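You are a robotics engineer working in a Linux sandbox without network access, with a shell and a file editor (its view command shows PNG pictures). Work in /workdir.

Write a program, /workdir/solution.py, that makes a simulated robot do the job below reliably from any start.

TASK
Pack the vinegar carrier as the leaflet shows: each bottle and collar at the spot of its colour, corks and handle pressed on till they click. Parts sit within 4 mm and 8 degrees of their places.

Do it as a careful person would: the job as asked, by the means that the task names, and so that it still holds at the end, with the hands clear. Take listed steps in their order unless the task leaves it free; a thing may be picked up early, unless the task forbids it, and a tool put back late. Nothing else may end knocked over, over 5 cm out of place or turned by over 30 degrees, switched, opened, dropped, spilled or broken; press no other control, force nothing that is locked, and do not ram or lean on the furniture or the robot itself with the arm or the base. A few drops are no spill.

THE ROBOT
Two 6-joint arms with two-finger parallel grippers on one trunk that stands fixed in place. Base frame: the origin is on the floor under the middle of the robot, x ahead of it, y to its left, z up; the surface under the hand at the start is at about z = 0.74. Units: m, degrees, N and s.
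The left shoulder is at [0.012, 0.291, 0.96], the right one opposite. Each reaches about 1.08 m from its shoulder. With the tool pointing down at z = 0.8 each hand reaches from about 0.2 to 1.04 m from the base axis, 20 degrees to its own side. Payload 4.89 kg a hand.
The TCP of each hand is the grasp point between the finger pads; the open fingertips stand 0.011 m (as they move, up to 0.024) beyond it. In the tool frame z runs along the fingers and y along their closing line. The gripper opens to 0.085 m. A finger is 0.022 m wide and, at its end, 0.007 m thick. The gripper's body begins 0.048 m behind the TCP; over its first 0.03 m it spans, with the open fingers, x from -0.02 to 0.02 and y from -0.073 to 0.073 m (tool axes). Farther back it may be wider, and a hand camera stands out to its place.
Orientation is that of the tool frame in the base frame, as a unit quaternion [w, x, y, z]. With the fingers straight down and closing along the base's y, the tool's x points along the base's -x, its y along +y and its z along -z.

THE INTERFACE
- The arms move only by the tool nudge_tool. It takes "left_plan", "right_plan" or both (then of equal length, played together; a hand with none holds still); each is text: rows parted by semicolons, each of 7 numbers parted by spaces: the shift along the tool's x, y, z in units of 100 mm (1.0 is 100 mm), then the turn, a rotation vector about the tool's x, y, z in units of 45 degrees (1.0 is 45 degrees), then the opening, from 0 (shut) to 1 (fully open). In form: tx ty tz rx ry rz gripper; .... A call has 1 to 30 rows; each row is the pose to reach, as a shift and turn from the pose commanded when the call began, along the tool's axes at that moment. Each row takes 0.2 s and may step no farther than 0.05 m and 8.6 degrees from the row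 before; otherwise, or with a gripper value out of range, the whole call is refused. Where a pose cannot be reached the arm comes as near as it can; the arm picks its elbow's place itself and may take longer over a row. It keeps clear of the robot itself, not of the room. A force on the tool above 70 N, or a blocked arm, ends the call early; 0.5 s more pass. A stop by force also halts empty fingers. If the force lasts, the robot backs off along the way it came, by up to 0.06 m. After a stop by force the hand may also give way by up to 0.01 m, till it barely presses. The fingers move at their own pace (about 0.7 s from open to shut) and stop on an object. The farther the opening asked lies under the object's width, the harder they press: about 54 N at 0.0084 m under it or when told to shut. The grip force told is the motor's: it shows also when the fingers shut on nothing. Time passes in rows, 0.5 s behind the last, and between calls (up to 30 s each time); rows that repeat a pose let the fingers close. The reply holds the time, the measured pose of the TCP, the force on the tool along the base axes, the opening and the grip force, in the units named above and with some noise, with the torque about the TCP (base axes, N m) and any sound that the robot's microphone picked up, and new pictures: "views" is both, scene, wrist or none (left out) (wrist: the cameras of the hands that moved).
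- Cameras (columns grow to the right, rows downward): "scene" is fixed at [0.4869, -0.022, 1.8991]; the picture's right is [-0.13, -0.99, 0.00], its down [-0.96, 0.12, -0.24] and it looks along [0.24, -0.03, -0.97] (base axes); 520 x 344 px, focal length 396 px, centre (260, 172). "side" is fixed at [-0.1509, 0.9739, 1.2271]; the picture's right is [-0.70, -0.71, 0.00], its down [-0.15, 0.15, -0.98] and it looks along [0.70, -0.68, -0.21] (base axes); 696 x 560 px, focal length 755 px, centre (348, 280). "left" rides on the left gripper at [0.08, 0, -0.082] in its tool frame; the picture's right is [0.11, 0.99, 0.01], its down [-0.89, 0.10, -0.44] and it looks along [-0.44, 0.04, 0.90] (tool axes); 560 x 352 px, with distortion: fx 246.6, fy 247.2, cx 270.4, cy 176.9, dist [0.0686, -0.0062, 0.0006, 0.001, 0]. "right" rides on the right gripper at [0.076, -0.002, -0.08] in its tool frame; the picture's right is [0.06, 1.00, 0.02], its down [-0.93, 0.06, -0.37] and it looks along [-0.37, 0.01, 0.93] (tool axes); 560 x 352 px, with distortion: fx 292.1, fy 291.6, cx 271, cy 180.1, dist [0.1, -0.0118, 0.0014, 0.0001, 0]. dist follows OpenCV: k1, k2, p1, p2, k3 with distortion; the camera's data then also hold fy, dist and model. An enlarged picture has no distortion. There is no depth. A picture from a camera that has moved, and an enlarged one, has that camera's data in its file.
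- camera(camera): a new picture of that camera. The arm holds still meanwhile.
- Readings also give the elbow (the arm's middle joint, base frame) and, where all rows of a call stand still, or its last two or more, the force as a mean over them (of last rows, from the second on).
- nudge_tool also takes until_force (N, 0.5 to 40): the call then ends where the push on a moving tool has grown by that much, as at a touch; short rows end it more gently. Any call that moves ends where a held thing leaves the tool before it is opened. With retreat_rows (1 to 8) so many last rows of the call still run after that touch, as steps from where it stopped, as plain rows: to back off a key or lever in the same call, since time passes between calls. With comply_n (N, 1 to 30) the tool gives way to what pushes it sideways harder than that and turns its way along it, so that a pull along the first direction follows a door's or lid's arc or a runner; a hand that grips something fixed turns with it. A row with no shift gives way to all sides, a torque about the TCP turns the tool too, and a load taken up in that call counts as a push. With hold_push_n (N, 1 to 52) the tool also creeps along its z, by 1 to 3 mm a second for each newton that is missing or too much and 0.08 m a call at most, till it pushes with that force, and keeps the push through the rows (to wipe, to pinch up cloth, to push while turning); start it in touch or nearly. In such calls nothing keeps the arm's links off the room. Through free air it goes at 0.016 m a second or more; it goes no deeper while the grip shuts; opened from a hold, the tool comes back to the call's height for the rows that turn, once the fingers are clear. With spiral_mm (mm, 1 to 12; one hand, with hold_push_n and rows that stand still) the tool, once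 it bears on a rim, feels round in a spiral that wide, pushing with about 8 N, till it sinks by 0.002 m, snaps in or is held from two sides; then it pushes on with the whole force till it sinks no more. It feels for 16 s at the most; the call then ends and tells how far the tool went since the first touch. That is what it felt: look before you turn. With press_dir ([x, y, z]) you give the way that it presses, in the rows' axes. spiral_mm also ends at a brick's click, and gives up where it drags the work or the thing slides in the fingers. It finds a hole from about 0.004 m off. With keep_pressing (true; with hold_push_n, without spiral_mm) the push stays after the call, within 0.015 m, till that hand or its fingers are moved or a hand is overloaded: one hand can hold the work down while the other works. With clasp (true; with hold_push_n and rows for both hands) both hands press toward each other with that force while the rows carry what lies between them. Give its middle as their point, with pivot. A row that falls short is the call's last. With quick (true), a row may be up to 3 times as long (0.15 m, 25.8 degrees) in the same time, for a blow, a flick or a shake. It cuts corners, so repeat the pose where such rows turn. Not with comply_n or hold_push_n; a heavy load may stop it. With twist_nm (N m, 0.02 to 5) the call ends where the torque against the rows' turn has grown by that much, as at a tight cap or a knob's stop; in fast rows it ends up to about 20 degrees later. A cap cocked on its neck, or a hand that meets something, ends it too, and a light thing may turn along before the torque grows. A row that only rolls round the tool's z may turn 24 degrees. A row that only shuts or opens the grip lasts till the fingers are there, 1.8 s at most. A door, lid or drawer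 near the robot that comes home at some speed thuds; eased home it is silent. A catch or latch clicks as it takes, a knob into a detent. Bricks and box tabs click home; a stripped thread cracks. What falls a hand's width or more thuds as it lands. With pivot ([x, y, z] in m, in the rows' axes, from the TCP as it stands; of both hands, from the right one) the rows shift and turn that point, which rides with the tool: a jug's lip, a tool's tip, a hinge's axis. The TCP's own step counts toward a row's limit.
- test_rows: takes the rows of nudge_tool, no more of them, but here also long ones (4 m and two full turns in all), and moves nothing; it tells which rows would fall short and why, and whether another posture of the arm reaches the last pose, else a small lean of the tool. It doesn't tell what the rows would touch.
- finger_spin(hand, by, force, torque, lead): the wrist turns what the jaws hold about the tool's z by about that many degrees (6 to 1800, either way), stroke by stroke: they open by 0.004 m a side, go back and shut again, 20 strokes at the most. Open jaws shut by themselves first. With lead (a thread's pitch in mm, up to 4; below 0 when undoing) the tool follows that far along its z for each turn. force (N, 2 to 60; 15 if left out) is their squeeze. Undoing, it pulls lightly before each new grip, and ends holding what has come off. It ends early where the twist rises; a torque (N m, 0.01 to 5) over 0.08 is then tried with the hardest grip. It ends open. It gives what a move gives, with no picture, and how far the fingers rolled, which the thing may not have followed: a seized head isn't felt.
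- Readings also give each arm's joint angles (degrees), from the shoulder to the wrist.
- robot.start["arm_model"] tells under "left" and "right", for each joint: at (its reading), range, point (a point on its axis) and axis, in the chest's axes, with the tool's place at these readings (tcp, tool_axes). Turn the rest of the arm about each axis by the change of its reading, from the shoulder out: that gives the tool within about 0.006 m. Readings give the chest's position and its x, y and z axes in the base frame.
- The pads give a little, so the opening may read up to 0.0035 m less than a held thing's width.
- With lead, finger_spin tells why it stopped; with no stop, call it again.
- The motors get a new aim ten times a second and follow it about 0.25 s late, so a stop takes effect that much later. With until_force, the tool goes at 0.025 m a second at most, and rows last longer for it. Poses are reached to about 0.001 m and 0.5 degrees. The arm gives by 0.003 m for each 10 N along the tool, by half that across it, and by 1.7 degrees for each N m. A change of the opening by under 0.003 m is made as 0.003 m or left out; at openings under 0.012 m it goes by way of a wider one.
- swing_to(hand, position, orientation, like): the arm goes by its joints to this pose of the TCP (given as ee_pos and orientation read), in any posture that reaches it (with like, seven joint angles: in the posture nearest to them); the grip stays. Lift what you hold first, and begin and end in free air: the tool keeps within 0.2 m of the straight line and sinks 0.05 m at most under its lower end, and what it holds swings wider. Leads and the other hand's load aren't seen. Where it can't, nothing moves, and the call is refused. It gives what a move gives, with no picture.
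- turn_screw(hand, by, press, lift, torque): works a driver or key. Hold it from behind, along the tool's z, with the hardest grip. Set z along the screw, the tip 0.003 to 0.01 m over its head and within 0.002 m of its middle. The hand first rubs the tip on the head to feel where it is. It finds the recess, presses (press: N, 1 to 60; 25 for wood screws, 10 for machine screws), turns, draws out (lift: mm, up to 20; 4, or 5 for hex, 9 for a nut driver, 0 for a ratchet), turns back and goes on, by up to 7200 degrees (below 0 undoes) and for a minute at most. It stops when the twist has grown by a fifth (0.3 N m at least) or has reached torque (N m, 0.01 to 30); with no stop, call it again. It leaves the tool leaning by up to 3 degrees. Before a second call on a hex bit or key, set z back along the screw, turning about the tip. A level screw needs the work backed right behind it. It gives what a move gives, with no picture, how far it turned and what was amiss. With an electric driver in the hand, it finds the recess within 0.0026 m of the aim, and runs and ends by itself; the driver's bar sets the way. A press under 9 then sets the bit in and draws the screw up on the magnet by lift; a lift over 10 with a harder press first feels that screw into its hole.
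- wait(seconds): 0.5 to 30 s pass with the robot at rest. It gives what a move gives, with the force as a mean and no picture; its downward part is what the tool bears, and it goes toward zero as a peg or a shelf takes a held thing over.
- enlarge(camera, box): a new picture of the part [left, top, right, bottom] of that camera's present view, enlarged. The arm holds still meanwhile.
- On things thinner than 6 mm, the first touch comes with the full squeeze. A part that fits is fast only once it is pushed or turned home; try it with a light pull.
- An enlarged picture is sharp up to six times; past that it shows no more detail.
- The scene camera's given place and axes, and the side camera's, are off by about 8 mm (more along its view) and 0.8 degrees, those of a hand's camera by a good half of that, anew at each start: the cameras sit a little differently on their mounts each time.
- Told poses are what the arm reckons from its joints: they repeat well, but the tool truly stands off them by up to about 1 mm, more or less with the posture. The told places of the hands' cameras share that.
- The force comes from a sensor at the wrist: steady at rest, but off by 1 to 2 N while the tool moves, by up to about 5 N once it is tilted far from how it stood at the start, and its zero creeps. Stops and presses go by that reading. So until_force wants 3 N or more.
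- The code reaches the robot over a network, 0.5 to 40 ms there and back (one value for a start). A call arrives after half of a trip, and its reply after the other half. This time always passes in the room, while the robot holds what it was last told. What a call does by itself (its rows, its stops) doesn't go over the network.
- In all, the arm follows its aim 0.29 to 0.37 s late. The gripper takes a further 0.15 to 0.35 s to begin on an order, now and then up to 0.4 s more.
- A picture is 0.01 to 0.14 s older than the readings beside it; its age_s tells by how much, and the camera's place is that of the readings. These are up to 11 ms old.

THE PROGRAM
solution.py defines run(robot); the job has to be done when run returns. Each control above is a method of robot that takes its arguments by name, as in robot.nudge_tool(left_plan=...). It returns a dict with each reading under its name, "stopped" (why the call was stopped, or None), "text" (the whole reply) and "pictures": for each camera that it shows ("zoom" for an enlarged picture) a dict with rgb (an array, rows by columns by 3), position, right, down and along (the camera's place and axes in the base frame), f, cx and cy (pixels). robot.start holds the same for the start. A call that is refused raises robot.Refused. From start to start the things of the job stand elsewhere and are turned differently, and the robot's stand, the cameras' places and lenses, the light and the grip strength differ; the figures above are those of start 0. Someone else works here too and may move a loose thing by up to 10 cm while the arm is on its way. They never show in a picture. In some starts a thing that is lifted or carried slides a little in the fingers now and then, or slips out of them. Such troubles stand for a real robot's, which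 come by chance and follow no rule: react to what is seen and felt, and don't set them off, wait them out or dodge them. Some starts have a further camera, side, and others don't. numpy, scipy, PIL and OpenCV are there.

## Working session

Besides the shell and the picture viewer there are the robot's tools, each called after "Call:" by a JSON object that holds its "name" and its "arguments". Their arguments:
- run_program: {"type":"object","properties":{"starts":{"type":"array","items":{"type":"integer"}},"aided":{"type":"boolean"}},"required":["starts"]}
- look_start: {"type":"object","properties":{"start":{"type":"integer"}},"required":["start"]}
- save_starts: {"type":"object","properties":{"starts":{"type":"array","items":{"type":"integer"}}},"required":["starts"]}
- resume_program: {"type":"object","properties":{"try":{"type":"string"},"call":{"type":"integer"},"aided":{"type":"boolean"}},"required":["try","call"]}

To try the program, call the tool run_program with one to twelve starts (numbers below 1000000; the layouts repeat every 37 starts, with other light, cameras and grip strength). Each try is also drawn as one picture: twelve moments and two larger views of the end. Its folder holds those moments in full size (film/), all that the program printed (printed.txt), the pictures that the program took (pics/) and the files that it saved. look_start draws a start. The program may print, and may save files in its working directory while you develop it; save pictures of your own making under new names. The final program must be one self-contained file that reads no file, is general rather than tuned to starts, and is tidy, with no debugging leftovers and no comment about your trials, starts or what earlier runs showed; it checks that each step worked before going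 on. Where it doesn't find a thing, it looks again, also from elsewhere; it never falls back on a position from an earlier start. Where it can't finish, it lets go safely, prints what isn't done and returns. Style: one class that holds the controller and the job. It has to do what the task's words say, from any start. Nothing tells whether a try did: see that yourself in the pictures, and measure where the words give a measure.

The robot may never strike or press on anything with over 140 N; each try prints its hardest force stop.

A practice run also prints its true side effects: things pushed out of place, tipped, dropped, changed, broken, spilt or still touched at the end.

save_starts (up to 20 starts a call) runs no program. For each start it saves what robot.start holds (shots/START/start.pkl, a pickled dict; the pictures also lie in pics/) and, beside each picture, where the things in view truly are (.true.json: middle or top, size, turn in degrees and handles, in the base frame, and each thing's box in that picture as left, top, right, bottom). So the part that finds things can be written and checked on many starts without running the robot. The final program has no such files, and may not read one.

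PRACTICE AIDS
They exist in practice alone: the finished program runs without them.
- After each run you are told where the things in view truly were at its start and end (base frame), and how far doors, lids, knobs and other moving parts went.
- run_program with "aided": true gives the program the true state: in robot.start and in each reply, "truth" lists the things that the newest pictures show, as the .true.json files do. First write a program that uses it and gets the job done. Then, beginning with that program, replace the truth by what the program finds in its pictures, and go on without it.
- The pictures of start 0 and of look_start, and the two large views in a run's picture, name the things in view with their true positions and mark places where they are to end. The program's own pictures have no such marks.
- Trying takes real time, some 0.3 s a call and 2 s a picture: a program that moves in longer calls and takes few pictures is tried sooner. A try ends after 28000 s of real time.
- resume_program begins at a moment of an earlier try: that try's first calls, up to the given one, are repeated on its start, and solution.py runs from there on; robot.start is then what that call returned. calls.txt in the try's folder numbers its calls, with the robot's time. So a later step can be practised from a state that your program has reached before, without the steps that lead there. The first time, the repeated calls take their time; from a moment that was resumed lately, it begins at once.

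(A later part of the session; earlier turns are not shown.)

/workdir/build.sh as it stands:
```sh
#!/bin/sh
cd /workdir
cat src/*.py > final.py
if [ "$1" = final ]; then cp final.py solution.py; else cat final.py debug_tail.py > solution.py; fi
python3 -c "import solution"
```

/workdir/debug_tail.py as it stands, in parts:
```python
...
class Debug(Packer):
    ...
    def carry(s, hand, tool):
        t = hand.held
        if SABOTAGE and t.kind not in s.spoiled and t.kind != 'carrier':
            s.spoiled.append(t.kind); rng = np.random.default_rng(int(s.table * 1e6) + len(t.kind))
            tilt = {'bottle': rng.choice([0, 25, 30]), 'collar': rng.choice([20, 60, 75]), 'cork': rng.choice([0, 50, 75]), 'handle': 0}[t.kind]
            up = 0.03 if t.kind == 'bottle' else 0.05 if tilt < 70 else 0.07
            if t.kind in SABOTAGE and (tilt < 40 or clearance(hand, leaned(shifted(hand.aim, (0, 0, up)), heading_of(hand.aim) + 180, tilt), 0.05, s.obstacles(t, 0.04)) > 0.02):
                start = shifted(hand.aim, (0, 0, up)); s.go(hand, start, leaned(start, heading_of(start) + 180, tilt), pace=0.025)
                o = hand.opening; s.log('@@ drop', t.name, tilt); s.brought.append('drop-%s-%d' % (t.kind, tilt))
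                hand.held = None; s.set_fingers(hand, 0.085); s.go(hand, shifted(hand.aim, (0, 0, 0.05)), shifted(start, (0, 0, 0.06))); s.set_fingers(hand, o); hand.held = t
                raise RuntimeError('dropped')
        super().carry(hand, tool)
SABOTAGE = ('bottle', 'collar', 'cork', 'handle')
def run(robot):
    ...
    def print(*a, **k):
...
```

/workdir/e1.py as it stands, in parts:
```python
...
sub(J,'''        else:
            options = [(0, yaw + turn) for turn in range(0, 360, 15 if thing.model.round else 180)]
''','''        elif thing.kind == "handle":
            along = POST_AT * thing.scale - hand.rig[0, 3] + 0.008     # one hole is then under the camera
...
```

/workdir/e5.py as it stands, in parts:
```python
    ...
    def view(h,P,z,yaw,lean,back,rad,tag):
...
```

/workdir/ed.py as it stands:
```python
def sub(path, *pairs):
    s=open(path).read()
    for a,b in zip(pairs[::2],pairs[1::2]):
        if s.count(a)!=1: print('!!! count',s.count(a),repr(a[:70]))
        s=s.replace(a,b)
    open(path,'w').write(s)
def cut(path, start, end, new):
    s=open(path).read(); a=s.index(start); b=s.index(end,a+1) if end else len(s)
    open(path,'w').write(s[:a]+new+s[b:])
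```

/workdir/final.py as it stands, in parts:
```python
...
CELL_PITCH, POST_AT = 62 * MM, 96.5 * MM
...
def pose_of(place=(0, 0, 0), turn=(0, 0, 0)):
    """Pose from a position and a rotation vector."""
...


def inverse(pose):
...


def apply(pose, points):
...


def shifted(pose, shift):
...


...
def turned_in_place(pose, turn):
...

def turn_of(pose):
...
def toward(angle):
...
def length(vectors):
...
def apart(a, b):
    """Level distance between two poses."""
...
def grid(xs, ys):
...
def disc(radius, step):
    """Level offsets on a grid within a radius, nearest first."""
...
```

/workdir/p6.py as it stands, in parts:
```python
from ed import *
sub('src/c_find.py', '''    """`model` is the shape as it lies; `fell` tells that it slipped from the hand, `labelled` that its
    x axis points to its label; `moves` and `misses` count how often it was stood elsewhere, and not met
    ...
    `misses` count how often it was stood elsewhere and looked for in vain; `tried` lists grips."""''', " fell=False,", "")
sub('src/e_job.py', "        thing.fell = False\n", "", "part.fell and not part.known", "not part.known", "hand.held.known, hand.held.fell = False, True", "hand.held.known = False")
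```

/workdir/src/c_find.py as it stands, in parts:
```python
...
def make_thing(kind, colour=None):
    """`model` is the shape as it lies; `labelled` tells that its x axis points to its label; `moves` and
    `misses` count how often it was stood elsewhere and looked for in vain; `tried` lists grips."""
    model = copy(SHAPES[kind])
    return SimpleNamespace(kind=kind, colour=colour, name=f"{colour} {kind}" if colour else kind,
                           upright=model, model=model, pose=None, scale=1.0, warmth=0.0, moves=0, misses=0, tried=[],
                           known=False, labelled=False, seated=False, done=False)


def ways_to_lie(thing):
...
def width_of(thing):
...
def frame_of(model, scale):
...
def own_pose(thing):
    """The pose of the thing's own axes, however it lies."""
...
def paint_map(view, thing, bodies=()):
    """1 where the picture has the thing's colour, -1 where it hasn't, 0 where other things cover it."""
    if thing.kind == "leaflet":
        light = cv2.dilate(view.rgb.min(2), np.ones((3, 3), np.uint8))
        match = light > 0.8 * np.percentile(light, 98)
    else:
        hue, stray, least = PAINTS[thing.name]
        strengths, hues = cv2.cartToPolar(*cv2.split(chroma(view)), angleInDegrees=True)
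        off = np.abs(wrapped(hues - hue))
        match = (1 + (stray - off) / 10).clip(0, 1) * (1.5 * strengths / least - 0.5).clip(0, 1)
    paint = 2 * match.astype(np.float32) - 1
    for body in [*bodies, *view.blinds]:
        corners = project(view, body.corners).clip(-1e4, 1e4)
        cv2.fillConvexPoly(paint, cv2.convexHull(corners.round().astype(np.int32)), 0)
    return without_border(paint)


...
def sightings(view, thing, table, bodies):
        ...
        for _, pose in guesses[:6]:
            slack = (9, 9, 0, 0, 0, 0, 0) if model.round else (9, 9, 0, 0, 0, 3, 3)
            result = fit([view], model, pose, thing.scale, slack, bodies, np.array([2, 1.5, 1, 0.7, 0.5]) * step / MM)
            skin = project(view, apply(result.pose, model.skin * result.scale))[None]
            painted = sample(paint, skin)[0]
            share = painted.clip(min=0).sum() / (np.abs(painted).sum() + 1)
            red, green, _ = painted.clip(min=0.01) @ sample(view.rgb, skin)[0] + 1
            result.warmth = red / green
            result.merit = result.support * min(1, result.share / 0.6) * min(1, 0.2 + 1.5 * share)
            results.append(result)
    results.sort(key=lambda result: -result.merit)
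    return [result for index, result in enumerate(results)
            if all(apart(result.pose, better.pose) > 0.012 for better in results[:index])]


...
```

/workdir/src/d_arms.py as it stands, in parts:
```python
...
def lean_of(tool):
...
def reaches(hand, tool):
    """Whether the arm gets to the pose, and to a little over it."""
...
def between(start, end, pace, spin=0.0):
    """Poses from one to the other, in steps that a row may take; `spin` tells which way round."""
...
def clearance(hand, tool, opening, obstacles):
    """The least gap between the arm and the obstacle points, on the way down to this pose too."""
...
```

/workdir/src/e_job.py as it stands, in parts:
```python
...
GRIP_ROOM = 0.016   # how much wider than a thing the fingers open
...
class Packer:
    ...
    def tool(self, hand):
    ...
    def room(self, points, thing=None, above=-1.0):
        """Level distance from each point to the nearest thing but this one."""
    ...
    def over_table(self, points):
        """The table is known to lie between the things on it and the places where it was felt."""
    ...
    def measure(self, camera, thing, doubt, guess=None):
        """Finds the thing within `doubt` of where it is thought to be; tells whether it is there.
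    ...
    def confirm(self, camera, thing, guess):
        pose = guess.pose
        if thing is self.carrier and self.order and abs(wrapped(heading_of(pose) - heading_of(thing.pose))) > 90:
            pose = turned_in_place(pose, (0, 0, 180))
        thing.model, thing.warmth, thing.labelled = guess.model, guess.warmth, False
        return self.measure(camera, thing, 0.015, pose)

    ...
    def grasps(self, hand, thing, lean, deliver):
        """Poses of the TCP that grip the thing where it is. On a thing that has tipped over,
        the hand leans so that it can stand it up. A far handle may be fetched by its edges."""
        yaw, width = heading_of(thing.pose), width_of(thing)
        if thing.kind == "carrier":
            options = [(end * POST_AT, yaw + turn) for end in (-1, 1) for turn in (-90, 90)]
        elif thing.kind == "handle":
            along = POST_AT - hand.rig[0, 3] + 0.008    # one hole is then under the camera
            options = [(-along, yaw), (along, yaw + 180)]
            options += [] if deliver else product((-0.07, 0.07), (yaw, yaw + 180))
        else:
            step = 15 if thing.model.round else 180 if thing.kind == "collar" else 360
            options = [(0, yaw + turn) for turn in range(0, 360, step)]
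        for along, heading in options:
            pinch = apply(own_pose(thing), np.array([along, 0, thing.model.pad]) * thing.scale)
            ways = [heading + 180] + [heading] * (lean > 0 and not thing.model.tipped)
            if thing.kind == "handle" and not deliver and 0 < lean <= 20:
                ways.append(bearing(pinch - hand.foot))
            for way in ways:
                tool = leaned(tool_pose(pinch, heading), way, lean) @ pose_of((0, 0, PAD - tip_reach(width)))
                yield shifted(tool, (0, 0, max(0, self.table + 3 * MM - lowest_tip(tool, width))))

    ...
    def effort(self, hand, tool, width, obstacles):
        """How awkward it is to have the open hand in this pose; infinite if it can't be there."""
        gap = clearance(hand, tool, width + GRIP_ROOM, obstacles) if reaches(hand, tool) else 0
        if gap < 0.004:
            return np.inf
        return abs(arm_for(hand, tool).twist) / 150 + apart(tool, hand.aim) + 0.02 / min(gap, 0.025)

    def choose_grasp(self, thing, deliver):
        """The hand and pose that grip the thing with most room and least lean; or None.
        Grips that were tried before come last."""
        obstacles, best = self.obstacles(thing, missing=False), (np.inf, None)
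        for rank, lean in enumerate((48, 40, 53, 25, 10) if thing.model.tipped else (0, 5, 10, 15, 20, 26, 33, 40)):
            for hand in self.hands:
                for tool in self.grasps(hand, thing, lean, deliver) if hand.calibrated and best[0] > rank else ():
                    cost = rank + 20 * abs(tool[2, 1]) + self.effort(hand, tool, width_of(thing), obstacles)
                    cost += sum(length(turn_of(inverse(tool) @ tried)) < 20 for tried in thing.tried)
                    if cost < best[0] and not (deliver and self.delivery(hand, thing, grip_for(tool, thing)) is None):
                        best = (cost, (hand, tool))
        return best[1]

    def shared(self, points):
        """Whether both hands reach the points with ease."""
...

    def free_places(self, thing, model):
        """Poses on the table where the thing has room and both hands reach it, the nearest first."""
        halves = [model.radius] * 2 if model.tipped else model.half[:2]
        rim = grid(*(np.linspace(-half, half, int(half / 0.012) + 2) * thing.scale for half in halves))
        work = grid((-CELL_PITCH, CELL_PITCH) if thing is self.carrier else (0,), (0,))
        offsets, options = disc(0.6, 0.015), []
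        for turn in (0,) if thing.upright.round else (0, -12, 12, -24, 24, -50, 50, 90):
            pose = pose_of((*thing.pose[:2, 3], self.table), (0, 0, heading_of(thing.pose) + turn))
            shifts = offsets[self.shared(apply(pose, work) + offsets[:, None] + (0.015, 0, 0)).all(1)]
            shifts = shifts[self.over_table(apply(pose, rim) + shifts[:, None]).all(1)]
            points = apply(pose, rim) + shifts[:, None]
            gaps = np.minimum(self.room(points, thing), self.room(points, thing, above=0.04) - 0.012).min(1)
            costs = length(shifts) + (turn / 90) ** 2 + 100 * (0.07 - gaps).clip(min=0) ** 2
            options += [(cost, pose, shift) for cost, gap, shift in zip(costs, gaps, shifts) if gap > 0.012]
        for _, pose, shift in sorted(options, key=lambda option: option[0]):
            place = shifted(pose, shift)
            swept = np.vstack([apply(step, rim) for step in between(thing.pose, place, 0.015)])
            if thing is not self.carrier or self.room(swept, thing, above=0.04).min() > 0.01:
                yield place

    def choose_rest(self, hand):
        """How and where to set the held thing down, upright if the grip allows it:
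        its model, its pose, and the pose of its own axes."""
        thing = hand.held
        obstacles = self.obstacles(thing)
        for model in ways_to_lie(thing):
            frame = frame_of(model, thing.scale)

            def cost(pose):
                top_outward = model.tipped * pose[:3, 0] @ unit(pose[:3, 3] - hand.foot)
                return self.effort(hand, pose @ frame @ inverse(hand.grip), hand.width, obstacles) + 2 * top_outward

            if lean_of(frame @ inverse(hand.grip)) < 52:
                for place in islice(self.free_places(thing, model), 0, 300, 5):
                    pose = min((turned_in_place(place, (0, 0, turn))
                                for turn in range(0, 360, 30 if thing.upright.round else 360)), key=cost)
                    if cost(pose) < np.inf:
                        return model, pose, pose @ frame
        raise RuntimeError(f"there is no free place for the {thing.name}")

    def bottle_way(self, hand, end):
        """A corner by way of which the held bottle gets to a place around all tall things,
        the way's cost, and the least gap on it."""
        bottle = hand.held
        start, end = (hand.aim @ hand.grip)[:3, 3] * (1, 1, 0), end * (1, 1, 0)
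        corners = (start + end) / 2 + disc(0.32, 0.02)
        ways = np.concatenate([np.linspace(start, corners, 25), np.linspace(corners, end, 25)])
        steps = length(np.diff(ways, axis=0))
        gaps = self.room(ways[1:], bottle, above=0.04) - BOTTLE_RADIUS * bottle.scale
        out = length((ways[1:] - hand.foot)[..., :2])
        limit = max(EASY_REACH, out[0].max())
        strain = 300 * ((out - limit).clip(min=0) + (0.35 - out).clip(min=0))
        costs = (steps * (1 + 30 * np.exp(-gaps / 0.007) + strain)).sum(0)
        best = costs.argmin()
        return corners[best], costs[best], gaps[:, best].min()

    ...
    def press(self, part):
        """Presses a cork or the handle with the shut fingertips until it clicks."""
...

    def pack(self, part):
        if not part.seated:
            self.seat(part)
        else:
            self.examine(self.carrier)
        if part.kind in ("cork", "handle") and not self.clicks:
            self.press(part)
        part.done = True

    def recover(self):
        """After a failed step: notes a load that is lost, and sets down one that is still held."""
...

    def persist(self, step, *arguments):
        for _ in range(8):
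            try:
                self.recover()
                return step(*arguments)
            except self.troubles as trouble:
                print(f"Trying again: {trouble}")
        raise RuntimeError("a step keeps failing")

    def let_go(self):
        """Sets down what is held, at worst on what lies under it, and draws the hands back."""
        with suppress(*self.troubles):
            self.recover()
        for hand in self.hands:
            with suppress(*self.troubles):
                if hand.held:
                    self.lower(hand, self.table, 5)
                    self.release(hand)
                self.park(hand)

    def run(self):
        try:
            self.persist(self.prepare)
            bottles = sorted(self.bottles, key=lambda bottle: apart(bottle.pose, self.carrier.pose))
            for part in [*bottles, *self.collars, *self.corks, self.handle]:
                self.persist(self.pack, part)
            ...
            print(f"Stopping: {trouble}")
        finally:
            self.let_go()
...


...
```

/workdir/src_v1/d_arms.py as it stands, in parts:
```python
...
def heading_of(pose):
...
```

```bash
cd /workdir && cat > p7.py <<'E'
from ed import *
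sub('src/c_find.py', "light = cv2.dilate(view.rgb.min(2), np.ones((3, 3), np.uint8))", "light = cv2.morphologyEx(view.rgb.min(2), cv2.MORPH_CLOSE, np.ones((13, 13), np.uint8))",
'''            result.merit = result.support * min(1, result.share / 0.6) * min(1, 0.2 + 1.5 * share)
''','''            colour = share if thing.kind == "leaflet" else min(1, 0.2 + 1.5 * share)
            result.merit = (result.weakest if model.tipped else result.support) * min(1, result.share / 0.6) * colour
''')
sub('src/e_job.py', "return self.measure(camera, thing, 0.015, pose)", "return self.measure(camera, thing, max(0.015, thing.model.radius / 10), pose)",
'''            step = 15 if thing.model.round else 180 if thing.kind == "collar" else 360
            options = [(0, yaw + turn) for turn in range(0, 360, step)]
''','''            options = [(0, yaw + turn) for turn in range(0, 360, 15 if thing.model.round else 180)]
''',
'''            ways = [heading + 180] + [heading] * (lean > 0 and not thing.model.tipped)
            if thing.kind == "handle" and not deliver and 0 < lean <= 20:
''','''            ways = [heading + 180] + [heading] * (lean > 0)
            if thing.model.tipped and thing.kind != "collar" and not thing.model.round:
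                ways = [yaw + 180]
            elif thing.kind == "handle" and not deliver and 0 < lean <= 20:
''',
'''        gap = clearance(hand, tool, width + GRIP_ROOM, obstacles) if reaches(hand, tool) else 0
        if gap < 0.004:
''','''        gap = clearance(hand, tool, width + GRIP_ROOM, obstacles) if reaches(hand, tool) else 0
        if gap < 0.004 or (tool @ hand.rig)[2, 3] < self.table + 0.035:
''', "(48, 40, 53, 25, 10) if thing.model.tipped", "(48, 40, 53, 25, 10, 0, -15) if thing.model.tipped")
cut('src/e_job.py', "    def free_places(self", "    def bottle_way(self", '''    def free_places(self, thing, model):
        """Poses on the table where the thing has room and both hands reach it, the nearest first.
        A thing that has to stay on its side is best laid with its top toward the robot."""
        rim = grid(*(np.linspace(-half, half, int(half / 0.012) + 2) * thing.scale for half in model.half[:2]))
        work = grid((-CELL_PITCH, CELL_PITCH) if thing is self.carrier else (0,), (0,))
        offsets, options = disc(0.6, 0.015), []
        for turn in (0,) if model.round else (0, -12, 12, -24, 24, -50, 50, 90):
            pose = pose_of((*thing.pose[:2, 3], self.table),
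                           (0, 0, turn + (180 if model.tipped else heading_of(thing.pose))))
            shifts = offsets[self.shared(apply(pose, work) + offsets[:, None] + (0.015, 0, 0)).all(1)]
            shifts = shifts[self.over_table(apply(pose, rim) + shifts[:, None]).all(1)]
            points = apply(pose, rim) + shifts[:, None]
            gaps = np.minimum(self.room(points, thing), self.room(points, thing, above=0.04) - 0.012).min(1)
            costs = length(shifts) + (turn / 90) ** 2 + 100 * (0.07 - gaps).clip(min=0) ** 2
            options += [(cost, pose, shift) for cost, gap, shift in zip(costs, gaps, shifts) if gap > 0.012]
        for _, pose, shift in sorted(options, key=lambda option: option[0]):
            place = shifted(pose, shift)
            swept = [apply(step, rim) for step in between(thing.pose, place, 0.015)] if thing is self.carrier else []
            if not swept or self.room(np.vstack(swept), thing, above=0.04).min() > 0.01:
                yield place

    def choose_rest(self, hand):
        """How and where to set the held thing down, upright if the grip allows it:
        its model, its pose, and the pose of its own axes."""
        thing = hand.held
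        obstacles = self.obstacles(thing)
        for model in ways_to_lie(thing):
            frame = frame_of(model, thing.scale)
            if lean_of(frame @ inverse(hand.grip)) > 52:
                continue
            for place in islice(self.free_places(thing, model), 0, 500, 5):
                poses = [turned_in_place(place, (0, 0, turn)) for turn in range(0, 360, 30 if model.round else 360)]
                efforts = [self.effort(hand, pose @ frame @ inverse(hand.grip), hand.width, obstacles)
                           for pose in poses]
                if min(efforts) < np.inf:
                    pose = poses[np.argmin(efforts)]
                    return model, pose, pose @ frame
        raise RuntimeError(f"there is no free place for the {thing.name}")

''')
E
python3 p7.py; ./build.sh; python3 q6.py | cut -c1-80; sed -n '/^def grip_for/,/^def told/p' src/d_arms.py
```

```text
t1 1060,-276 m0.88 s1.00 sh0.89 p0.88| 1060,-303 m0.62 s0.74 sh0.85 p0.85| 1063,
t2 848,-210 m0.73 s0.82 sh0.89 p0.88| 858,-170 m0.72 s0.82 sh0.85 p0.88| 829,-28
t9 1027,-237 m0.77 s0.90 sh0.77 p0.86| 1027,-252 m0.63 s0.74 sh0.77 p0.84|
10 1051,-243 m0.83 s0.94 sh0.74 p0.87|
11 1065,-152 m0.78 s0.95 sh0.62 p0.82|
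12 909,-278 m0.59 s0.72 sh0.97 p0.82| 913,-247 m0.54 s0.65 sh0.93 p0.83| 912,-25
13 919,-380 m0.68 s0.72 sh1.00 p0.94| 925,-349 m0.65 s0.70 sh1.00 p0.94| 922,-36
14 967,-113 m0.85 s1.00 sh0.66 p0.85|
15 967,-253 m0.84 s0.97 sh0.63 p0.86| 967,-267 m0.63 s0.74 sh0.66 p0.85| 1051,-2
16 916,-147 m0.82 s0.99 sh0.59 p0.84| 931,-159 m0.39 s0.52 sh0.56 p0.80|
17 1037,-275 m0.98 s1.00 sh1.00 p0.98|
18 1050,-258 m0.78 s0.91 sh0.75 p0.86|
19 1011,-315 m0.62 s0.71 sh1.00 p0.88| 1010,-284 m0.60 s0.68 sh1.00 p0.89| 1031,
37 996,-284 m0.96 s1.00 sh1.00 p0.96|
38 1049,-283 m0.82 s0.89 sh0.70 p0.92| 1071,-296 m0.38 s0.41 sh0.66 p0.93|
39 857,-177 m0.70 s0.81 sh0.79 p0.87| 854,-189 m0.69 s0.79 sh0.80 p0.88| 885,-74
40 934,-159 m0.89 s1.00 sh0.62 p0.89| 932,-185 m0.31 s0.38 sh0.61 p0.82|
41 943,-125 m0.86 s0.91 sh1.00 p0.95|
42 820,-150 m0.72 s0.75 sh1.00 p0.97|
43 897,-203 m0.85 s0.98 sh0.69 p0.87|
44 925,-174 m0.87 s0.94 sh0.92 p0.92| 942,-186 m0.26 s0.32 sh0.89 p0.82|
45 997,-72 m0.70 s0.82 sh0.86 p0.85| 993,-43 m0.47 s0.59 sh0.82 p0.80| 989,-105 
46 1022,-253 m0.84 s1.00 sh0.67 p0.84| 1043,-254 m0.27 s0.34 sh0.66 p0.80|
47 1066,-228 m0.91 s1.00 sh0.91 p0.91|
48 1043,-173 m0.82 s0.96 sh0.92 p0.86| 1038,-188 m0.65 s0.78 sh0.91 p0.83|
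49 928,-263 m0.67 s0.83 sh0.76 p0.81| 915,-370 m0.53 s0.80 sh0.65 p0.66| 921,-24
50 916,-359 m0.74 s0.94 sh0.60 p0.78| 912,-380 m0.69 s0.84 sh0.62 p0.82| 930,-37
51 973,-116 m0.82 s1.00 sh0.65 p0.82|
52 998,-243 m0.60 s0.71 sh0.99 p0.85| 1000,-281 m0.55 s0.66 sh0.92 p0.84| 1003,-
def grip_for(tool, thing):
    """The pose of a thing's own axes in the tool's frame, once the pads have squared and centred it."""
    grip = inverse(tool) @ thing.pose
    if thing.model.tipped:
        lying = pose_of(thing.pose[:3, 3], (0, 0, heading_of(tool)))
        grip = inverse(tool) @ lying @ frame_of(thing.model, thing.scale)
    if thing.kind == "handle":
        grip = turned_about(grip, PINCH, wrapped(90 - bearing(grip[:3, 1]), 180) * np.array([0, 0, 1]))
    return grip if thing.kind == "carrier" else shifted(grip, (0, -grip[1, 3], 0))


def told_pose(reply, name):
```

```bash
cd /workdir && cat > p8.py <<'E'
from ed import *
sub('src/d_arms.py', '''        lying = pose_of(thing.pose[:3, 3], (0, 0, heading_of(tool)))
        grip = inverse(tool) @ lying @ frame_of(thing.model, thing.scale)
''','''        top = -tool[:3, 2] if thing.kind == "collar" or thing.model.round else thing.pose[:3, 0]
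        yaw = heading_of(tool) + 180 * (toward(heading_of(tool)) @ top < 0)
        grip = inverse(tool) @ pose_of(thing.pose[:3, 3], (0, 0, yaw)) @ frame_of(thing.model, thing.scale)
''')
sub('debug_tail.py', "'collar': rng.choice([20, 60, 75]), 'cork': rng.choice([0, 50, 75])", "'collar': rng.choice([85]), 'cork': rng.choice([0, 50, 85, 85])", "0.05 if tilt < 70 else 0.07", "0.05 if tilt < 70 else 0.045", "SABOTAGE = ('bottle', 'collar', 'cork', 'handle')", "SABOTAGE = ('bottle', 'collar', 'cork')")
E
python3 p8.py; ./build.sh
```

```text
(no output)
```

Call:
{"name": "run_program", "arguments": {"starts": [49,50,52,53,54,55], "aided": true}}

```text
start 49: the program ran to its end; ended at 218 s after 158 calls; force stops 0; side effects: none; picture: runs/021_start49/film.png
truly, at the start (base frame, m): bottle carrier middle [0.666, 0.028, 0.852], turned 20.0 degrees; raspberry vinegar bottle middle [0.762, 0.163, 0.826], turned 43.0 degrees; red neck collar middle [0.745, -0.291, 0.744], turned 62.0 degrees; tarragon vinegar bottle middle [0.538, 0.199, 0.826], turned 35.0 degrees; green neck collar middle [0.7, -0.148, 0.744], turned -138.0 degrees; honey vinegar bottle middle [0.759, 0.297, 0.826], turned 82.0 degrees; yellow neck collar middle [0.77, -0.18, 0.744], turned -36.0 degrees; cork stopper middle [0.857, -0.341, 0.75], turned 22.0 degrees; cork stopper middle [0.871, 0.007, 0.75], turned 76.0 degrees; cork stopper middle [0.673, -0.342, 0.75], turned -99.0 degrees; oak handle middle [0.816, -0.166, 0.744], turned -76.0 degrees
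truly, at the end (base frame, m): bottle carrier middle [0.667, 0.028, 0.852], turned 20.0 degrees; raspberry vinegar bottle middle [0.657, 0.131, 0.763], turned 114.0 degrees; red neck collar middle [0.745, -0.291, 0.744], turned 62.0 degrees; tarragon vinegar bottle middle [0.538, 0.199, 0.826], turned 35.0 degrees; green neck collar middle [0.7, -0.148, 0.744], turned -138.0 degrees; honey vinegar bottle middle [0.676, 0.309, 0.826], turned 65.0 degrees; yellow neck collar middle [0.77, -0.18, 0.744], turned -36.0 degrees; cork stopper middle [0.857, -0.341, 0.75], turned 22.0 degrees; cork stopper middle [0.871, 0.007, 0.75], turned 76.0 degrees; cork stopper middle [0.673, -0.342, 0.75], turned -99.0 degrees; oak handle middle [0.816, -0.166, 0.744], turned -76.0 degrees
Trying again: dropped
Trying again: no grip reaches the red bottle
Trying again: no grip reaches the red bottle
Trying again: no grip reaches the red bottle
Trying again: no grip reaches the red bottle
Trying again: no grip reaches the red bottle
Trying again: no grip reaches the red bottle
Trying again: no grip reaches the red bottle
Stopping: a step keeps failing
Not done: red bottle, green bottle, yellow bottle, red collar, green collar, yellow collar, cork, co
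off 153.4/94 T90 214.4/15 263.8/45 360.1 233.4 278.1 316.9 268.5 228.6 326.1
calls 158 clock 217.8 cpu 25 drop-bottle-30 bottle bottle bottle bottle bottle bottle bottle bottle bottle bottle

start 50: the program ran to its end; ended at 822 s after 567 calls; force stops 0; side effects: none; picture: runs/021_start50/film.png
truly, at the start (base frame, m): bottle carrier middle [0.736, 0.012, 0.846], turned -101.0 degrees; raspberry vinegar bottle middle [0.653, 0.11, 0.821], turned 19.0 degrees; red neck collar middle [0.599, -0.378, 0.74], turned 151.0 degrees; tarragon vinegar bottle middle [0.862, 0.322, 0.821], turned -57.0 degrees; green neck collar middle [0.734, -0.157, 0.74], turned 132.0 degrees; honey vinegar bottle middle [0.892, 0.107, 0.821], turned -7.0 degrees; yellow neck collar middle [0.744, -0.222, 0.74], turned -27.0 degrees; cork stopper middle [0.826, 0.197, 0.746], turned 68.0 degrees; cork stopper middle [0.87, -0.026, 0.746], turned -58.0 degrees; cork stopper middle [0.604, -0.068, 0.746], turned -119.0 degrees; oak handle middle [0.863, -0.186, 0.74], turned -88.0 degrees; leaflet middle [1.013, -0.375, 0.872], turned -99.0 degrees
truly, at the end (base frame, m): bottle carrier middle [0.75, 0.012, 0.846], turned -110.0 degrees; raspberry vinegar bottle middle [0.773, 0.072, 0.829], turned -108.0 degrees; red neck collar middle [0.773, 0.072, 0.887], turned 144.0 degrees; tarragon vinegar bottle middle [0.751, 0.012, 0.829], turned -109.0 degrees; green neck collar middle [0.751, 0.012, 0.887], turned -158.0 degrees; honey vinegar bottle middle [0.73, -0.049, 0.829], turned -108.0 degrees; yellow neck collar middle [0.73, -0.049, 0.887], turned 46.0 degrees; cork stopper middle [0.73, -0.049, 0.916], turned -42.0 degrees; cork stopper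 middle [0.751, 0.012, 0.916], turned -33.0 degrees; cork stopper middle [0.773, 0.072, 0.916], turned -19.0 degrees; oak handle middle [0.75, 0.012, 0.952], turned -110.0 degrees
Trying again: dropped
Trying again: dropped
Trying again: no grip gets the red collar to its place
Trying again: the green collar has moved
The carrier is packed.
off 1.6/2 1.0/1 1.6/2 1.6 T179 1.0 1.7 1.6 1.1 1.7 0.9
calls 567 clock 822.3 cpu 38 drop-bottle-30 bottle drop-collar-85 collar collar collar collar

start 52: the program ran to its end; ended at 552 s after 412 calls; force stops 0; side effects: none; picture: runs/021_start52/film.png
truly, at the start (base frame, m): bottle carrier middle [0.83, 0.16, 0.841], turned -160.0 degrees; raspberry vinegar bottle middle [0.649, 0.415, 0.819], turned -27.0 degrees; red neck collar middle [0.9, -0.236, 0.746], turned 82.0 degrees; tarragon vinegar bottle middle [0.855, 0.271, 0.819], turned -11.0 degrees; green neck collar middle [0.826, -0.101, 0.746], turned 127.0 degrees; honey vinegar bottle middle [0.638, 0.242, 0.819], turned 152.0 degrees; yellow neck collar middle [0.849, -0.192, 0.746], turned -19.0 degrees; cork stopper middle [0.541, -0.064, 0.752], turned -136.0 degrees; cork stopper middle [0.784, 0.037, 0.752], turned -122.0 degrees; cork stopper middle [0.551, 0.035, 0.752], turned -3.0 degrees; oak handle middle [0.936, -0.091, 0.746], turned 83.0 degrees
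truly, at the end (base frame, m): bottle carrier middle [0.623, 0.131, 0.841], turned -172.0 degrees; raspberry vinegar bottle middle [0.681, 0.139, 0.826], turned -171.0 degrees; red neck collar middle [0.681, 0.139, 0.878], turned 57.0 degrees; tarragon vinegar bottle middle [0.624, 0.131, 0.826], turned -171.0 degrees; green neck collar middle [0.624, 0.131, 0.878], turned 118.0 degrees; honey vinegar bottle middle [0.566, 0.123, 0.826], turned -178.0 degrees; yellow neck collar middle [0.566, 0.123, 0.878], turned -10.0 degrees; cork stopper middle [0.681, 0.139, 0.904], turned -162.0 degrees; cork stopper middle [0.624, 0.131, 0.904], turned -89.0 degrees; cork stopper middle [0.566, 0.123, 0.904], turned 52.0 degrees; oak handle middle [0.623, 0.131, 0.937], turned 8.0 degrees
Trying again: stopped in row 6 (left hand): the held thing left the tool; the commanded pose is now 
The carrier is packed.
off 1.0/1 1.1/1 0.3/-6 1.0 1.0 0.3 1.0 1.0 0.3 1.2
calls 412 clock 551.6 cpu 22 carrier

start 53: the program ran to its end; ended at 599 s after 445 calls; force stops 0; side effects: none; picture: runs/021_start53/film.png
truly, at the start (base frame, m): bottle carrier middle [0.619, 0.056, 0.842], turned -81.0 degrees; raspberry vinegar bottle middle [0.739, 0.29, 0.818], turned -40.0 degrees; red neck collar middle [0.674, -0.229, 0.744], turned -79.0 degrees; tarragon vinegar bottle middle [0.637, 0.487, 0.818], turned 94.0 degrees; green neck collar middle [0.696, -0.17, 0.744], turned 117.0 degrees; honey vinegar bottle middle [0.563, 0.341, 0.818], turned -33.0 degrees; yellow neck collar middle [0.742, 0.038, 0.744], turned 14.0 degrees; cork stopper middle [0.512, 0.03, 0.75], turned 161.0 degrees; cork stopper middle [0.784, 0.076, 0.75], turned 9.0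 degrees; cork stopper middle [0.855, -0.135, 0.75], turned 164.0 degrees; oak handle middle [0.77, -0.131, 0.744], turned -102.0 degrees
truly, at the end (base frame, m): bottle carrier middle [0.62, 0.056, 0.842], turned -81.0 degrees; raspberry vinegar bottle middle [0.612, 0.115, 0.826], turned -81.0 degrees; red neck collar middle [0.612, 0.115, 0.879], turned 93.0 degrees; tarragon vinegar bottle middle [0.619, 0.057, 0.826], turned -79.0 degrees; green neck collar middle [0.619, 0.057, 0.879], turned -158.0 degrees; honey vinegar bottle middle [0.629, -0.002, 0.826], turned -79.0 degrees; yellow neck collar middle [0.629, -0.002, 0.879], turned -128.0 degrees; cork stopper middle [0.619, 0.057, 0.906], turned 109.0 degrees; cork stopper middle [0.629, -0.002, 0.906], turned -57.0 degrees; cork stopper middle [0.612, 0.115, 0.906], turned -79.0 degrees; oak handle middle [0.62, 0.056, 0.939], turned 98.0 degrees
Trying again: dropped
Trying again: stopped in row 19 (right hand): the arm was blocked (hand on something outside); the c
Trying again: dropped
Trying again: the handle has moved
The carrier is packed.
off 1.2/0 1.5/2 0.4/2 1.3 1.5 0.6 1.2 1.4 0.3 0.1
calls 445 clock 598.9 cpu 32 drop-bottle-0 drop-cork-0

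start 54: the program ran to its end; ended at 1047 s after 700 calls; force stops 0; side effects: none; picture: runs/021_start54/film.png
truly, at the start (base frame, m): bottle carrier middle [0.62, 0.042, 0.851], turned 14.0 degrees; raspberry vinegar bottle middle [0.766, 0.263, 0.826], turned 179.0 degrees; red neck collar middle [0.67, -0.313, 0.748], turned 57.0 degrees; tarragon vinegar bottle middle [0.718, 0.425, 0.826], turned -30.0 degrees; green neck collar middle [0.819, -0.148, 0.748], turned -103.0 degrees; honey vinegar bottle middle [0.638, 0.232, 0.826], turned 75.0 degrees; yellow neck collar middle [0.779, -0.205, 0.748], turned -44.0 degrees; cork stopper middle [0.781, 0.026, 0.754], turned 154.0 degrees; cork stopper middle [0.744, -0.374, 0.754], turned 41.0 degrees; cork stopper middle [0.521, -0.137, 0.754], turned 29.0 degrees; oak handle middle [0.893, -0.06, 0.748], turned 79.0 degrees
truly, at the end (base frame, m): bottle carrier middle [0.621, 0.042, 0.851], turned 14.0 degrees; raspberry vinegar bottle middle [0.56, 0.026, 0.834], turned 13.0 degrees; red neck collar middle [0.56, 0.026, 0.89], turned 120.0 degrees; tarragon vinegar bottle middle [0.621, 0.041, 0.834], turned 21.0 degrees; green neck collar middle [0.622, 0.041, 0.89], turned -103.0 degrees; honey vinegar bottle middle [0.681, 0.056, 0.834], turned 20.0 degrees; yellow neck collar middle [0.681, 0.056, 0.89], turned -28.0 degrees; cork stopper middle [0.681, 0.056, 0.919], turned -130.0 degrees; cork stopper middle [0.56, 0.026, 0.919], turned -59.0 degrees; cork stopper middle [0.621, 0.041, 0.919], turned 28.0 degrees; oak handle middle [0.621, 0.042, 0.954], turned 15.0 degrees
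Trying again: dropped
Trying again: dropped
Trying again: dropped
Trying again: no grip gets the cork to its place
Trying again: something lies under the cork
Trying again: stopped in row 6 (right hand): the held thing left the tool; the commanded pose is now
Trying again: the cork has moved
The carrier is packed.
off 1.1/-1 1.1/7 1.5/6 1.2 T179 1.5 1.5 1.1 1.1 1.4 0.8
calls 700 clock 1047.1 cpu 76 drop-bottle-25 bottle bottle drop-collar-85 drop-cork-85 cork cork cork cork cork cork cork cork cork cork cork cork

start 55: the program ran to its end; ended at 752 s after 510 calls; force stops 0; side effects: none; picture: runs/021_start55/film.png
truly, at the start (base frame, m): bottle carrier middle [0.801, 0.036, 0.85], turned 121.0 degrees; raspberry vinegar bottle middle [0.949, 0.281, 0.825], turned -144.0 degrees; red neck collar middle [0.857, -0.175, 0.745], turned -161.0 degrees; tarragon vinegar bottle middle [0.932, 0.193, 0.825], turned 79.0 degrees; green neck collar middle [0.831, -0.378, 0.745], turned -11.0 degrees; honey vinegar bottle middle [0.774, 0.219, 0.825], turned -57.0 degrees; yellow neck collar middle [0.67, -0.364, 0.745], turned -85.0 degrees; cork stopper middle [0.771, -0.117, 0.751], turned -90.0 degrees; cork stopper middle [0.986, -0.242, 0.751], turned 115.0 degrees; cork stopper middle [0.633, -0.152, 0.751], turned -134.0 degrees; oak handle middle [0.92, -0.246, 0.745], turned -96.0 degrees
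truly, at the end (base frame, m): bottle carrier middle [0.727, 0.066, 0.85], turned 133.0 degrees; raspberry vinegar bottle middle [0.772, 0.019, 0.833], turned 131.0 degrees; red neck collar middle [0.772, 0.02, 0.891], turned 137.0 degrees; tarragon vinegar bottle middle [0.727, 0.066, 0.833], turned 135.0 degrees; green neck collar middle [0.727, 0.067, 0.891], turned -59.0 degrees; honey vinegar bottle middle [0.684, 0.113, 0.833], turned 135.0 degrees; yellow neck collar middle [0.684, 0.113, 0.891], turned -132.0 degrees; cork stopper middle [0.684, 0.113, 0.92], turned -162.0 degrees; cork stopper middle [0.727, 0.066, 0.92], turned 68.0 degrees; cork stopper middle [0.772, 0.019, 0.92], turned 91.0 degrees; oak handle middle [0.727, 0.066, 0.956], turned 134.0 degrees
Trying again: dropped
Trying again: dropped
The carrier is packed.
off 1.4/-2 0.0/2 1.2/2 1.2 1.1 1.2 1.5 0.6 1.3 1.1
calls 510 clock 751.8 cpu 54 carrier drop-bottle-30 bottle bottle drop-cork-50 cork cork cork cork
```

```bash
cd /workdir && f(){ grep -v ' move ' runs/$1/log.txt | grep "$2" | grep 'took\|@@\|!!\|== bring\|grip ' | tr -s ' ' | sed 's/^ //; s/ d \[.*\] raw \[[^]]*\]//' | cut -d' ' -f1,3- | cut -c1-110 | head -$3; }; f 021_start49 'bottle' 14; echo; f 021_start50 'red collar' 16; echo; f 021_start55 cork 16; echo; f 021_start54 cork 24; grep -B3 blocked runs/021_start53/log.txt | cut -c1-150 | head -4
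```

```text
72 took red bottle sup 0.92/0.89 sh 0.95 [ 0.2 -0.6 87.2] -0.0 err [0.3 0.7 0.1] tilt 0
73 @@ drop red bottle 30
86 == bring red bottle
93 took red bottle sup 0.80/0.47 sh 0.53 [15.2 -0.4 6.6] 0.0 err [ 0.9 0.9 -0.3] tilt 90
95 grip red bottle sup 0.82/0.57 sh 0.53 [15.2 -0.4 6.6] 0.3 err [-0.9 0. 0.1] tilt 90
105 == bring red bottle
112 took red bottle sup 0.96/0.95 sh 0.29 [-15.1 -0.1 6.3] -0.0 err [-1.1 -0.7 -0.3] tilt 90
114 grip red bottle sup 0.96/0.95 sh 0.29 [-15.1 -0.1 6.3] -0.4 err [-1.3 -0.2 0.3] tilt 90
121 == bring red bottle
128 took red bottle sup 0.84/0.54 sh 0.53 [14.1 0.1 6.5] 0.0 err [ 0. 0.2 -0.3] tilt 90
130 grip red bottle sup 0.79/0.54 sh 0.52 [14.1 0.1 6.5] -0.0 err [ 0.2 0.1 -0.4] tilt 90
138 == bring red bottle
138 !! Trying again: no grip reaches the red bottle
141 == bring red bottle

204 took red collar sup 0.98/0.97 sh 0.96 [-0.4 -0.3 18.5] 0.0 err [ 0.2 -0.4 -0.1] tilt 0
205 @@ drop red collar 85
218 == bring red collar
238 took red collar sup 0.93/0.87 sh 0.95 [-1.3 -0.3 12.8] 0.0 err [ 0.6 -0.4 -0.3] tilt 90
241 grip red collar sup 0.98/0.98 sh 0.95 [-1.3 -0.3 12.8] 0.1 err [0.1 0.3 0.7] tilt 90
249 == bring red collar
265 took red collar sup 0.87/0.66 sh 0.98 [-1.8 0.1 12.9] -0.0 err [-0.2 0.8 -0.3] tilt 90
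269 grip red collar sup 0.84/0.83 sh 0.99 [-4.3 -0. 13. ] -1.1 err [-1.2 0.2 -0.6] tilt 90
276 == bring red collar
292 took red collar sup 0.91/0.86 sh 0.92 [-0.7 -0.8 12.8] -0.0 err [0.4 0.3 0.7] tilt 90
294 grip red collar sup 0.95/0.85 sh 0.92 [-0.7 -0.8 12.8] 0.1 err [ 0.9 1.1 -0.1] tilt 90
302 == bring red collar
316 took red collar sup 0.98/0.97 sh 0.96 [ 2.8 -0.5 11.7] -0.0 err [-2.5 0.4 0.7] tilt 90
321 grip red collar sup 0.98/0.96 sh 0.99 [ 2.8 -0.5 11.7] -0.4 err [0.6 0.6 2.5] tilt 179
325 !! Trying again: no grip gets the red collar to its place
348 took red collar sup 0.89/0.79 sh 1.00 [ 0.2 -0.1 18.1] 0.0 err [ 0.4 0.1 -0.1] tilt 180

319 took cork sup 0.80/0.73 sh 1.00 [ 0.1 -0.3 23.2] 0.0 err [ 0.7 0. -0.8] tilt 1
320 @@ drop cork 50
338 == bring cork
345 took cork sup 0.66/0.56 sh 0.78 [ 8.6 0.3 17.2] 0.0 err [-0. 0.2 0.6] tilt 68
350 grip cork sup 0.78/0.69 sh 1.00 [ 8.6 0.3 17.2] 1.5 err [-0.7 0.1 -0.2] tilt 68
359 == bring cork
366 took cork sup 0.72/0.66 sh 0.90 [ 2.4 -0.6 22.1] 0.0 err [-1.5 0.2 0.6] tilt 68
370 grip cork sup 0.81/0.72 sh 0.90 [ 2.4 -0.6 22.1] 0.0 err [-0.8 -0.3 0.9] tilt 1
384 took cork sup 0.82/0.76 sh 0.93 [ 0.1 -0.6 23. ] 0.0 err [ 0.7 0.9 -0.8] tilt 0
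388 grip cork sup 0.85/0.82 sh 1.00 [ 0.1 -0.6 23. ] -0.6 err [ 0.2 -0.7 -1.5] tilt 0
391 grip cork sup 0.90/0.84 sh 0.92 [ 0.1 -0.6 23. ] -0.9 err [ 0.6 -0.8 -1.3] tilt 0
409 took cork sup 0.86/0.82 sh 0.90 [ 0.5 -0.6 22.3] -0.0 err [ 1.2 -0.1 -0.8] tilt 0
413 grip cork sup 0.89/0.81 sh 0.90 [ 0.5 -0.6 22.3] -0.5 err [ 0.9 -1.9 -1.2] tilt 0
416 grip cork sup 0.85/0.83 sh 0.96 [ 0.5 -0.6 22.3] 0.2 err [ 0.2 -2.1 -0.9] tilt 0
427 == bring cork
434 took cork sup 0.85/0.80 sh 1.00 [-10. -0.3 13.4] 0.0 err [-1.5 -0.3 0.6] tilt 68

342 took cork sup 0.82/0.80 sh 1.00 [-0.5 -0.1 22.7] -0.0 err [-0.3 -0.5 -0.3] tilt 0
343 @@ drop cork 85
355 == bring cork
362 took cork sup 0.83/0.72 sh 1.00 [-3.8 0.1 15.4] -0.0 err [-0.8 -0.1 -0.3] tilt 180
364 grip cork sup 0.90/0.83 sh 0.98 [-4.5 -0.1 16.8] 0.1 err [-1. -0.9 -1.6] tilt 180
371 == bring cork
378 took cork sup 0.84/0.72 sh 0.95 [-3.9 -0.2 15.2] -0.0 err [-0.7 -1.1 -0.3] tilt 180
380 grip cork sup 0.91/0.85 sh 0.98 [-5.1 -0. 16.4] -0.1 err [-0.5 -0.5 -1.5] tilt 180
387 == bring cork
394 took cork sup 0.84/0.78 sh 1.00 [-3.8 -0. 15.5] -0.0 err [-0.9 -1.6 -0.3] tilt 180
396 grip cork sup 0.92/0.86 sh 1.00 [-5.2 -0.1 16.6] 0.1 err [-0.8 -0.7 -2.1] tilt 180
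403 == bring cork
410 took cork sup 0.90/0.81 sh 1.00 [-3.2 -0.3 15.4] 0.0 err [-0.4 -0.9 -0.3] tilt 180
412 grip cork sup 0.90/0.83 sh 1.00 [-3.6 -0. 16.6] 0.0 err [-1.3 -1. -0.9] tilt 180
416 !! Trying again: no grip gets the cork to its place
419 == bring cork
426 took cork sup 0.64/0.57 sh 1.00 [-3.7 0.3 15.1] -0.0 err [ 0.5 -0.2 -0.3] tilt 180
428 grip cork sup 0.72/0.71 sh 0.98 [-3.7 0.3 15.1] 1.0 err [-0.1 -0.5 0.1] tilt 180
435 == bring cork
442 took cork sup 0.68/0.53 sh 1.00 [-3.7 0.2 14.9] 0.0 err [ 0. 0.3 -0.3] tilt 180
444 grip cork sup 0.79/0.64 sh 1.00 [-3.7 0.2 14.9] 0.4 err [ 0.2 -0.6 0.2] tilt 180
447 !! Trying again: something lies under the cork
456 == bring cork
463 took cork sup 0.57/0.53 sh 0.98 [-3.8 -0.5 15.5] -0.0 err [ 0.6 0.6 -0.3] tilt 180
173 243.6   move r 3 [ 675.  -228.9  762.3] off [ 0. -0. -0.] [ 0.   0.  -0.1] F [0.0, -0.2, -0.2] op 36.5/35.8 g 0.1    
174 245.0   move r 3 [ 675.  -228.9  762.3] off [ 0. -0. -0.] [ 0.   0.  -0.1] F [0.2, -0.1, -0.2] op 30.8/30.4 g 3.1    
175 245.0 took red collar sup 0.96/0.95 sh 1.00 [-0.   0.2 18.7] d [-0.1  0.2 -0. ] raw [0. 0. 0.] 0.0 err [ 1.1  0.2 -0.4] tilt 0
176 249.2   move r 21 [ 674.8 -228.8  807.6] off [-0.2  0.1  0.3] [-19.5  -2.4   6.6] F [-1.3, -0.7, -0.9] op 30.8/30.4 g 2.5   stopped in row 19 (rig
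```

```bash
cd /workdir && cat > p9.py <<'E'
from ed import *
sub('src/e_job.py',
'''        """Poses on the table where the thing has room and both hands reach it, the nearest first.
        A thing that has to stay on its side is best laid with its top toward the robot."""
''','''        """Poses on the table where the thing has room and both hands reach it, the nearest first."""
''',
'''        for turn in (0,) if model.round else (0, -12, 12, -24, 24, -50, 50, 90):
            pose = pose_of((*thing.pose[:2, 3], self.table),
                           (0, 0, turn + (180 if model.tipped else heading_of(thing.pose))))
''','''        for turn in (0,) if model.round else range(0, 360, 30) if model.tipped else (0, -12, 12, -24, 24, -50, 50, 90):
            pose = pose_of((*thing.pose[:2, 3], self.table), (0, 0, heading_of(thing.pose) + turn))
''',
"costs = length(shifts) + (turn / 90) ** 2 + 100", "costs = length(shifts) + (0 if model.tipped else turn / 90) ** 2 + 100",
'''        """How and where to set the held thing down, upright if the grip allows it:
        its model, its pose, and the pose of its own axes."""
''','''        """How and where to set the held thing down: upright if the grip allows it, else where the next
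        grip can stand it up. Tells its model, its pose, and the pose of its own axes."""
''',
'''        for model in ways_to_lie(thing):
            frame = frame_of(model, thing.scale)
''','''        for next_lean, model in product((48, 0), ways_to_lie(thing)):
            frame = frame_of(model, thing.scale)
''', "model), 0, 500, 5)", "model), 0, 1500, 7)",
'''                if min(efforts) < np.inf:
                    pose = poses[np.argmin(efforts)]
                    return model, pose, pose @ frame
''','''                resting = copy(thing)
                resting.model, resting.pose = model, poses[np.argmin(efforts)]
                next_efforts = (self.effort(other, tool, width_of(resting), obstacles) for other in self.hands
                                for tool in self.grasps(other, resting, next_lean * model.tipped, deliver=False))
                if min(efforts) < np.inf and any(effort < np.inf for effort in next_efforts):
                    return model, resting.pose, own_pose(resting)
''',
'''                    cost += sum(length(turn_of(inverse(tool) @ tried)) < 20 for tried in thing.tried)
''','''                    cost += 5 * (thing.model.tipped and lean < 40)
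                    cost += sum(length(turn_of(inverse(tool) @ tried)) < 20 for tried in thing.tried)
''')
cut('src/e_job.py', "    def persist(self", "    def let_go(self", '''    def persist(self, step, *arguments):
        """Tries a step several times; tells whether it has worked."""
        for _ in range(6):
            try:
                self.recover()
                step(*arguments)
                return True
            except self.troubles as trouble:
                print(f"Setback: {trouble}")
        return False

    def pack_all(self, parts):
        """Packs the parts of one step of the leaflet; one that gives trouble gets a second turn."""
        for part in parts * 2:
            part.done = part.done or self.persist(self.pack, part)
        return all(part.done for part in parts)

''')
cut('src/e_job.py', "        try:\n            self.persist(self.prepare)", "        finally:", '''        try:
            if self.persist(self.prepare):
                bottles = sorted(self.bottles, key=lambda bottle: apart(bottle.pose, self.carrier.pose))
                for parts in (bottles, self.collars, self.corks, [self.handle]):
                    if not self.pack_all(parts):
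                        break
''')
sub('src/e_job.py', "            self.press(part)\n        part.done = True\n", "            self.press(part)\n")
E
python3 p9.py; ./build.sh; grep -n "clicks" src/e_job.py
```

```text
33:        self.clicks = 0
65:        self.clicks += sum(str(self.now.get("heard")).count(sound) for sound in ("snap", "click"))
795:            self.clicks = 0
812:        """Presses a cork or the handle with the shut fingertips until it clicks."""
827:            if not self.clicks:
830:            if self.clicks:
839:        if part.kind in ("cork", "handle") and not self.clicks:
```

```bash
cd /workdir && cat > p10.py <<'E'
from ed import *
sub('src/e_job.py', "        self.clicks = 0\n\n", "        self.in_work = self.carrier\n\n",
'''self.clicks += sum(str(self.now.get("heard")).count(sound) for sound in ("snap", "click"))''',
'''self.in_work.clicked |= any(sound in str(self.now.get("heard")) for sound in ("snap", "click"))''',
"            self.clicks = 0\n", "            part.clicked = False\n",
"            if not self.clicks:", "            if not part.clicked:", "            if self.clicks:", "            if part.clicked:",
"and not self.clicks:", "and not part.clicked:",
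"    def pack(self, part):\n", "    def pack(self, part):\n        self.in_work = part\n")
sub('src/c_find.py', "seated=False, done=False", "seated=False, clicked=False, done=False")
E
python3 p10.py; ./build.sh; grep -n "click" src/e_job.py | cut -c1-80
```

```text
65:        self.in_work.clicked |= any(sound in str(self.now.get("heard")) for s
795:            part.clicked = False
812:        """Presses a cork or the handle with the shut fingertips until it cl
827:            if not part.clicked:
830:            if part.clicked:
832:        raise RuntimeError(f"the {part.name} did not click")
840:        if part.kind in ("cork", "handle") and not part.clicked:
```

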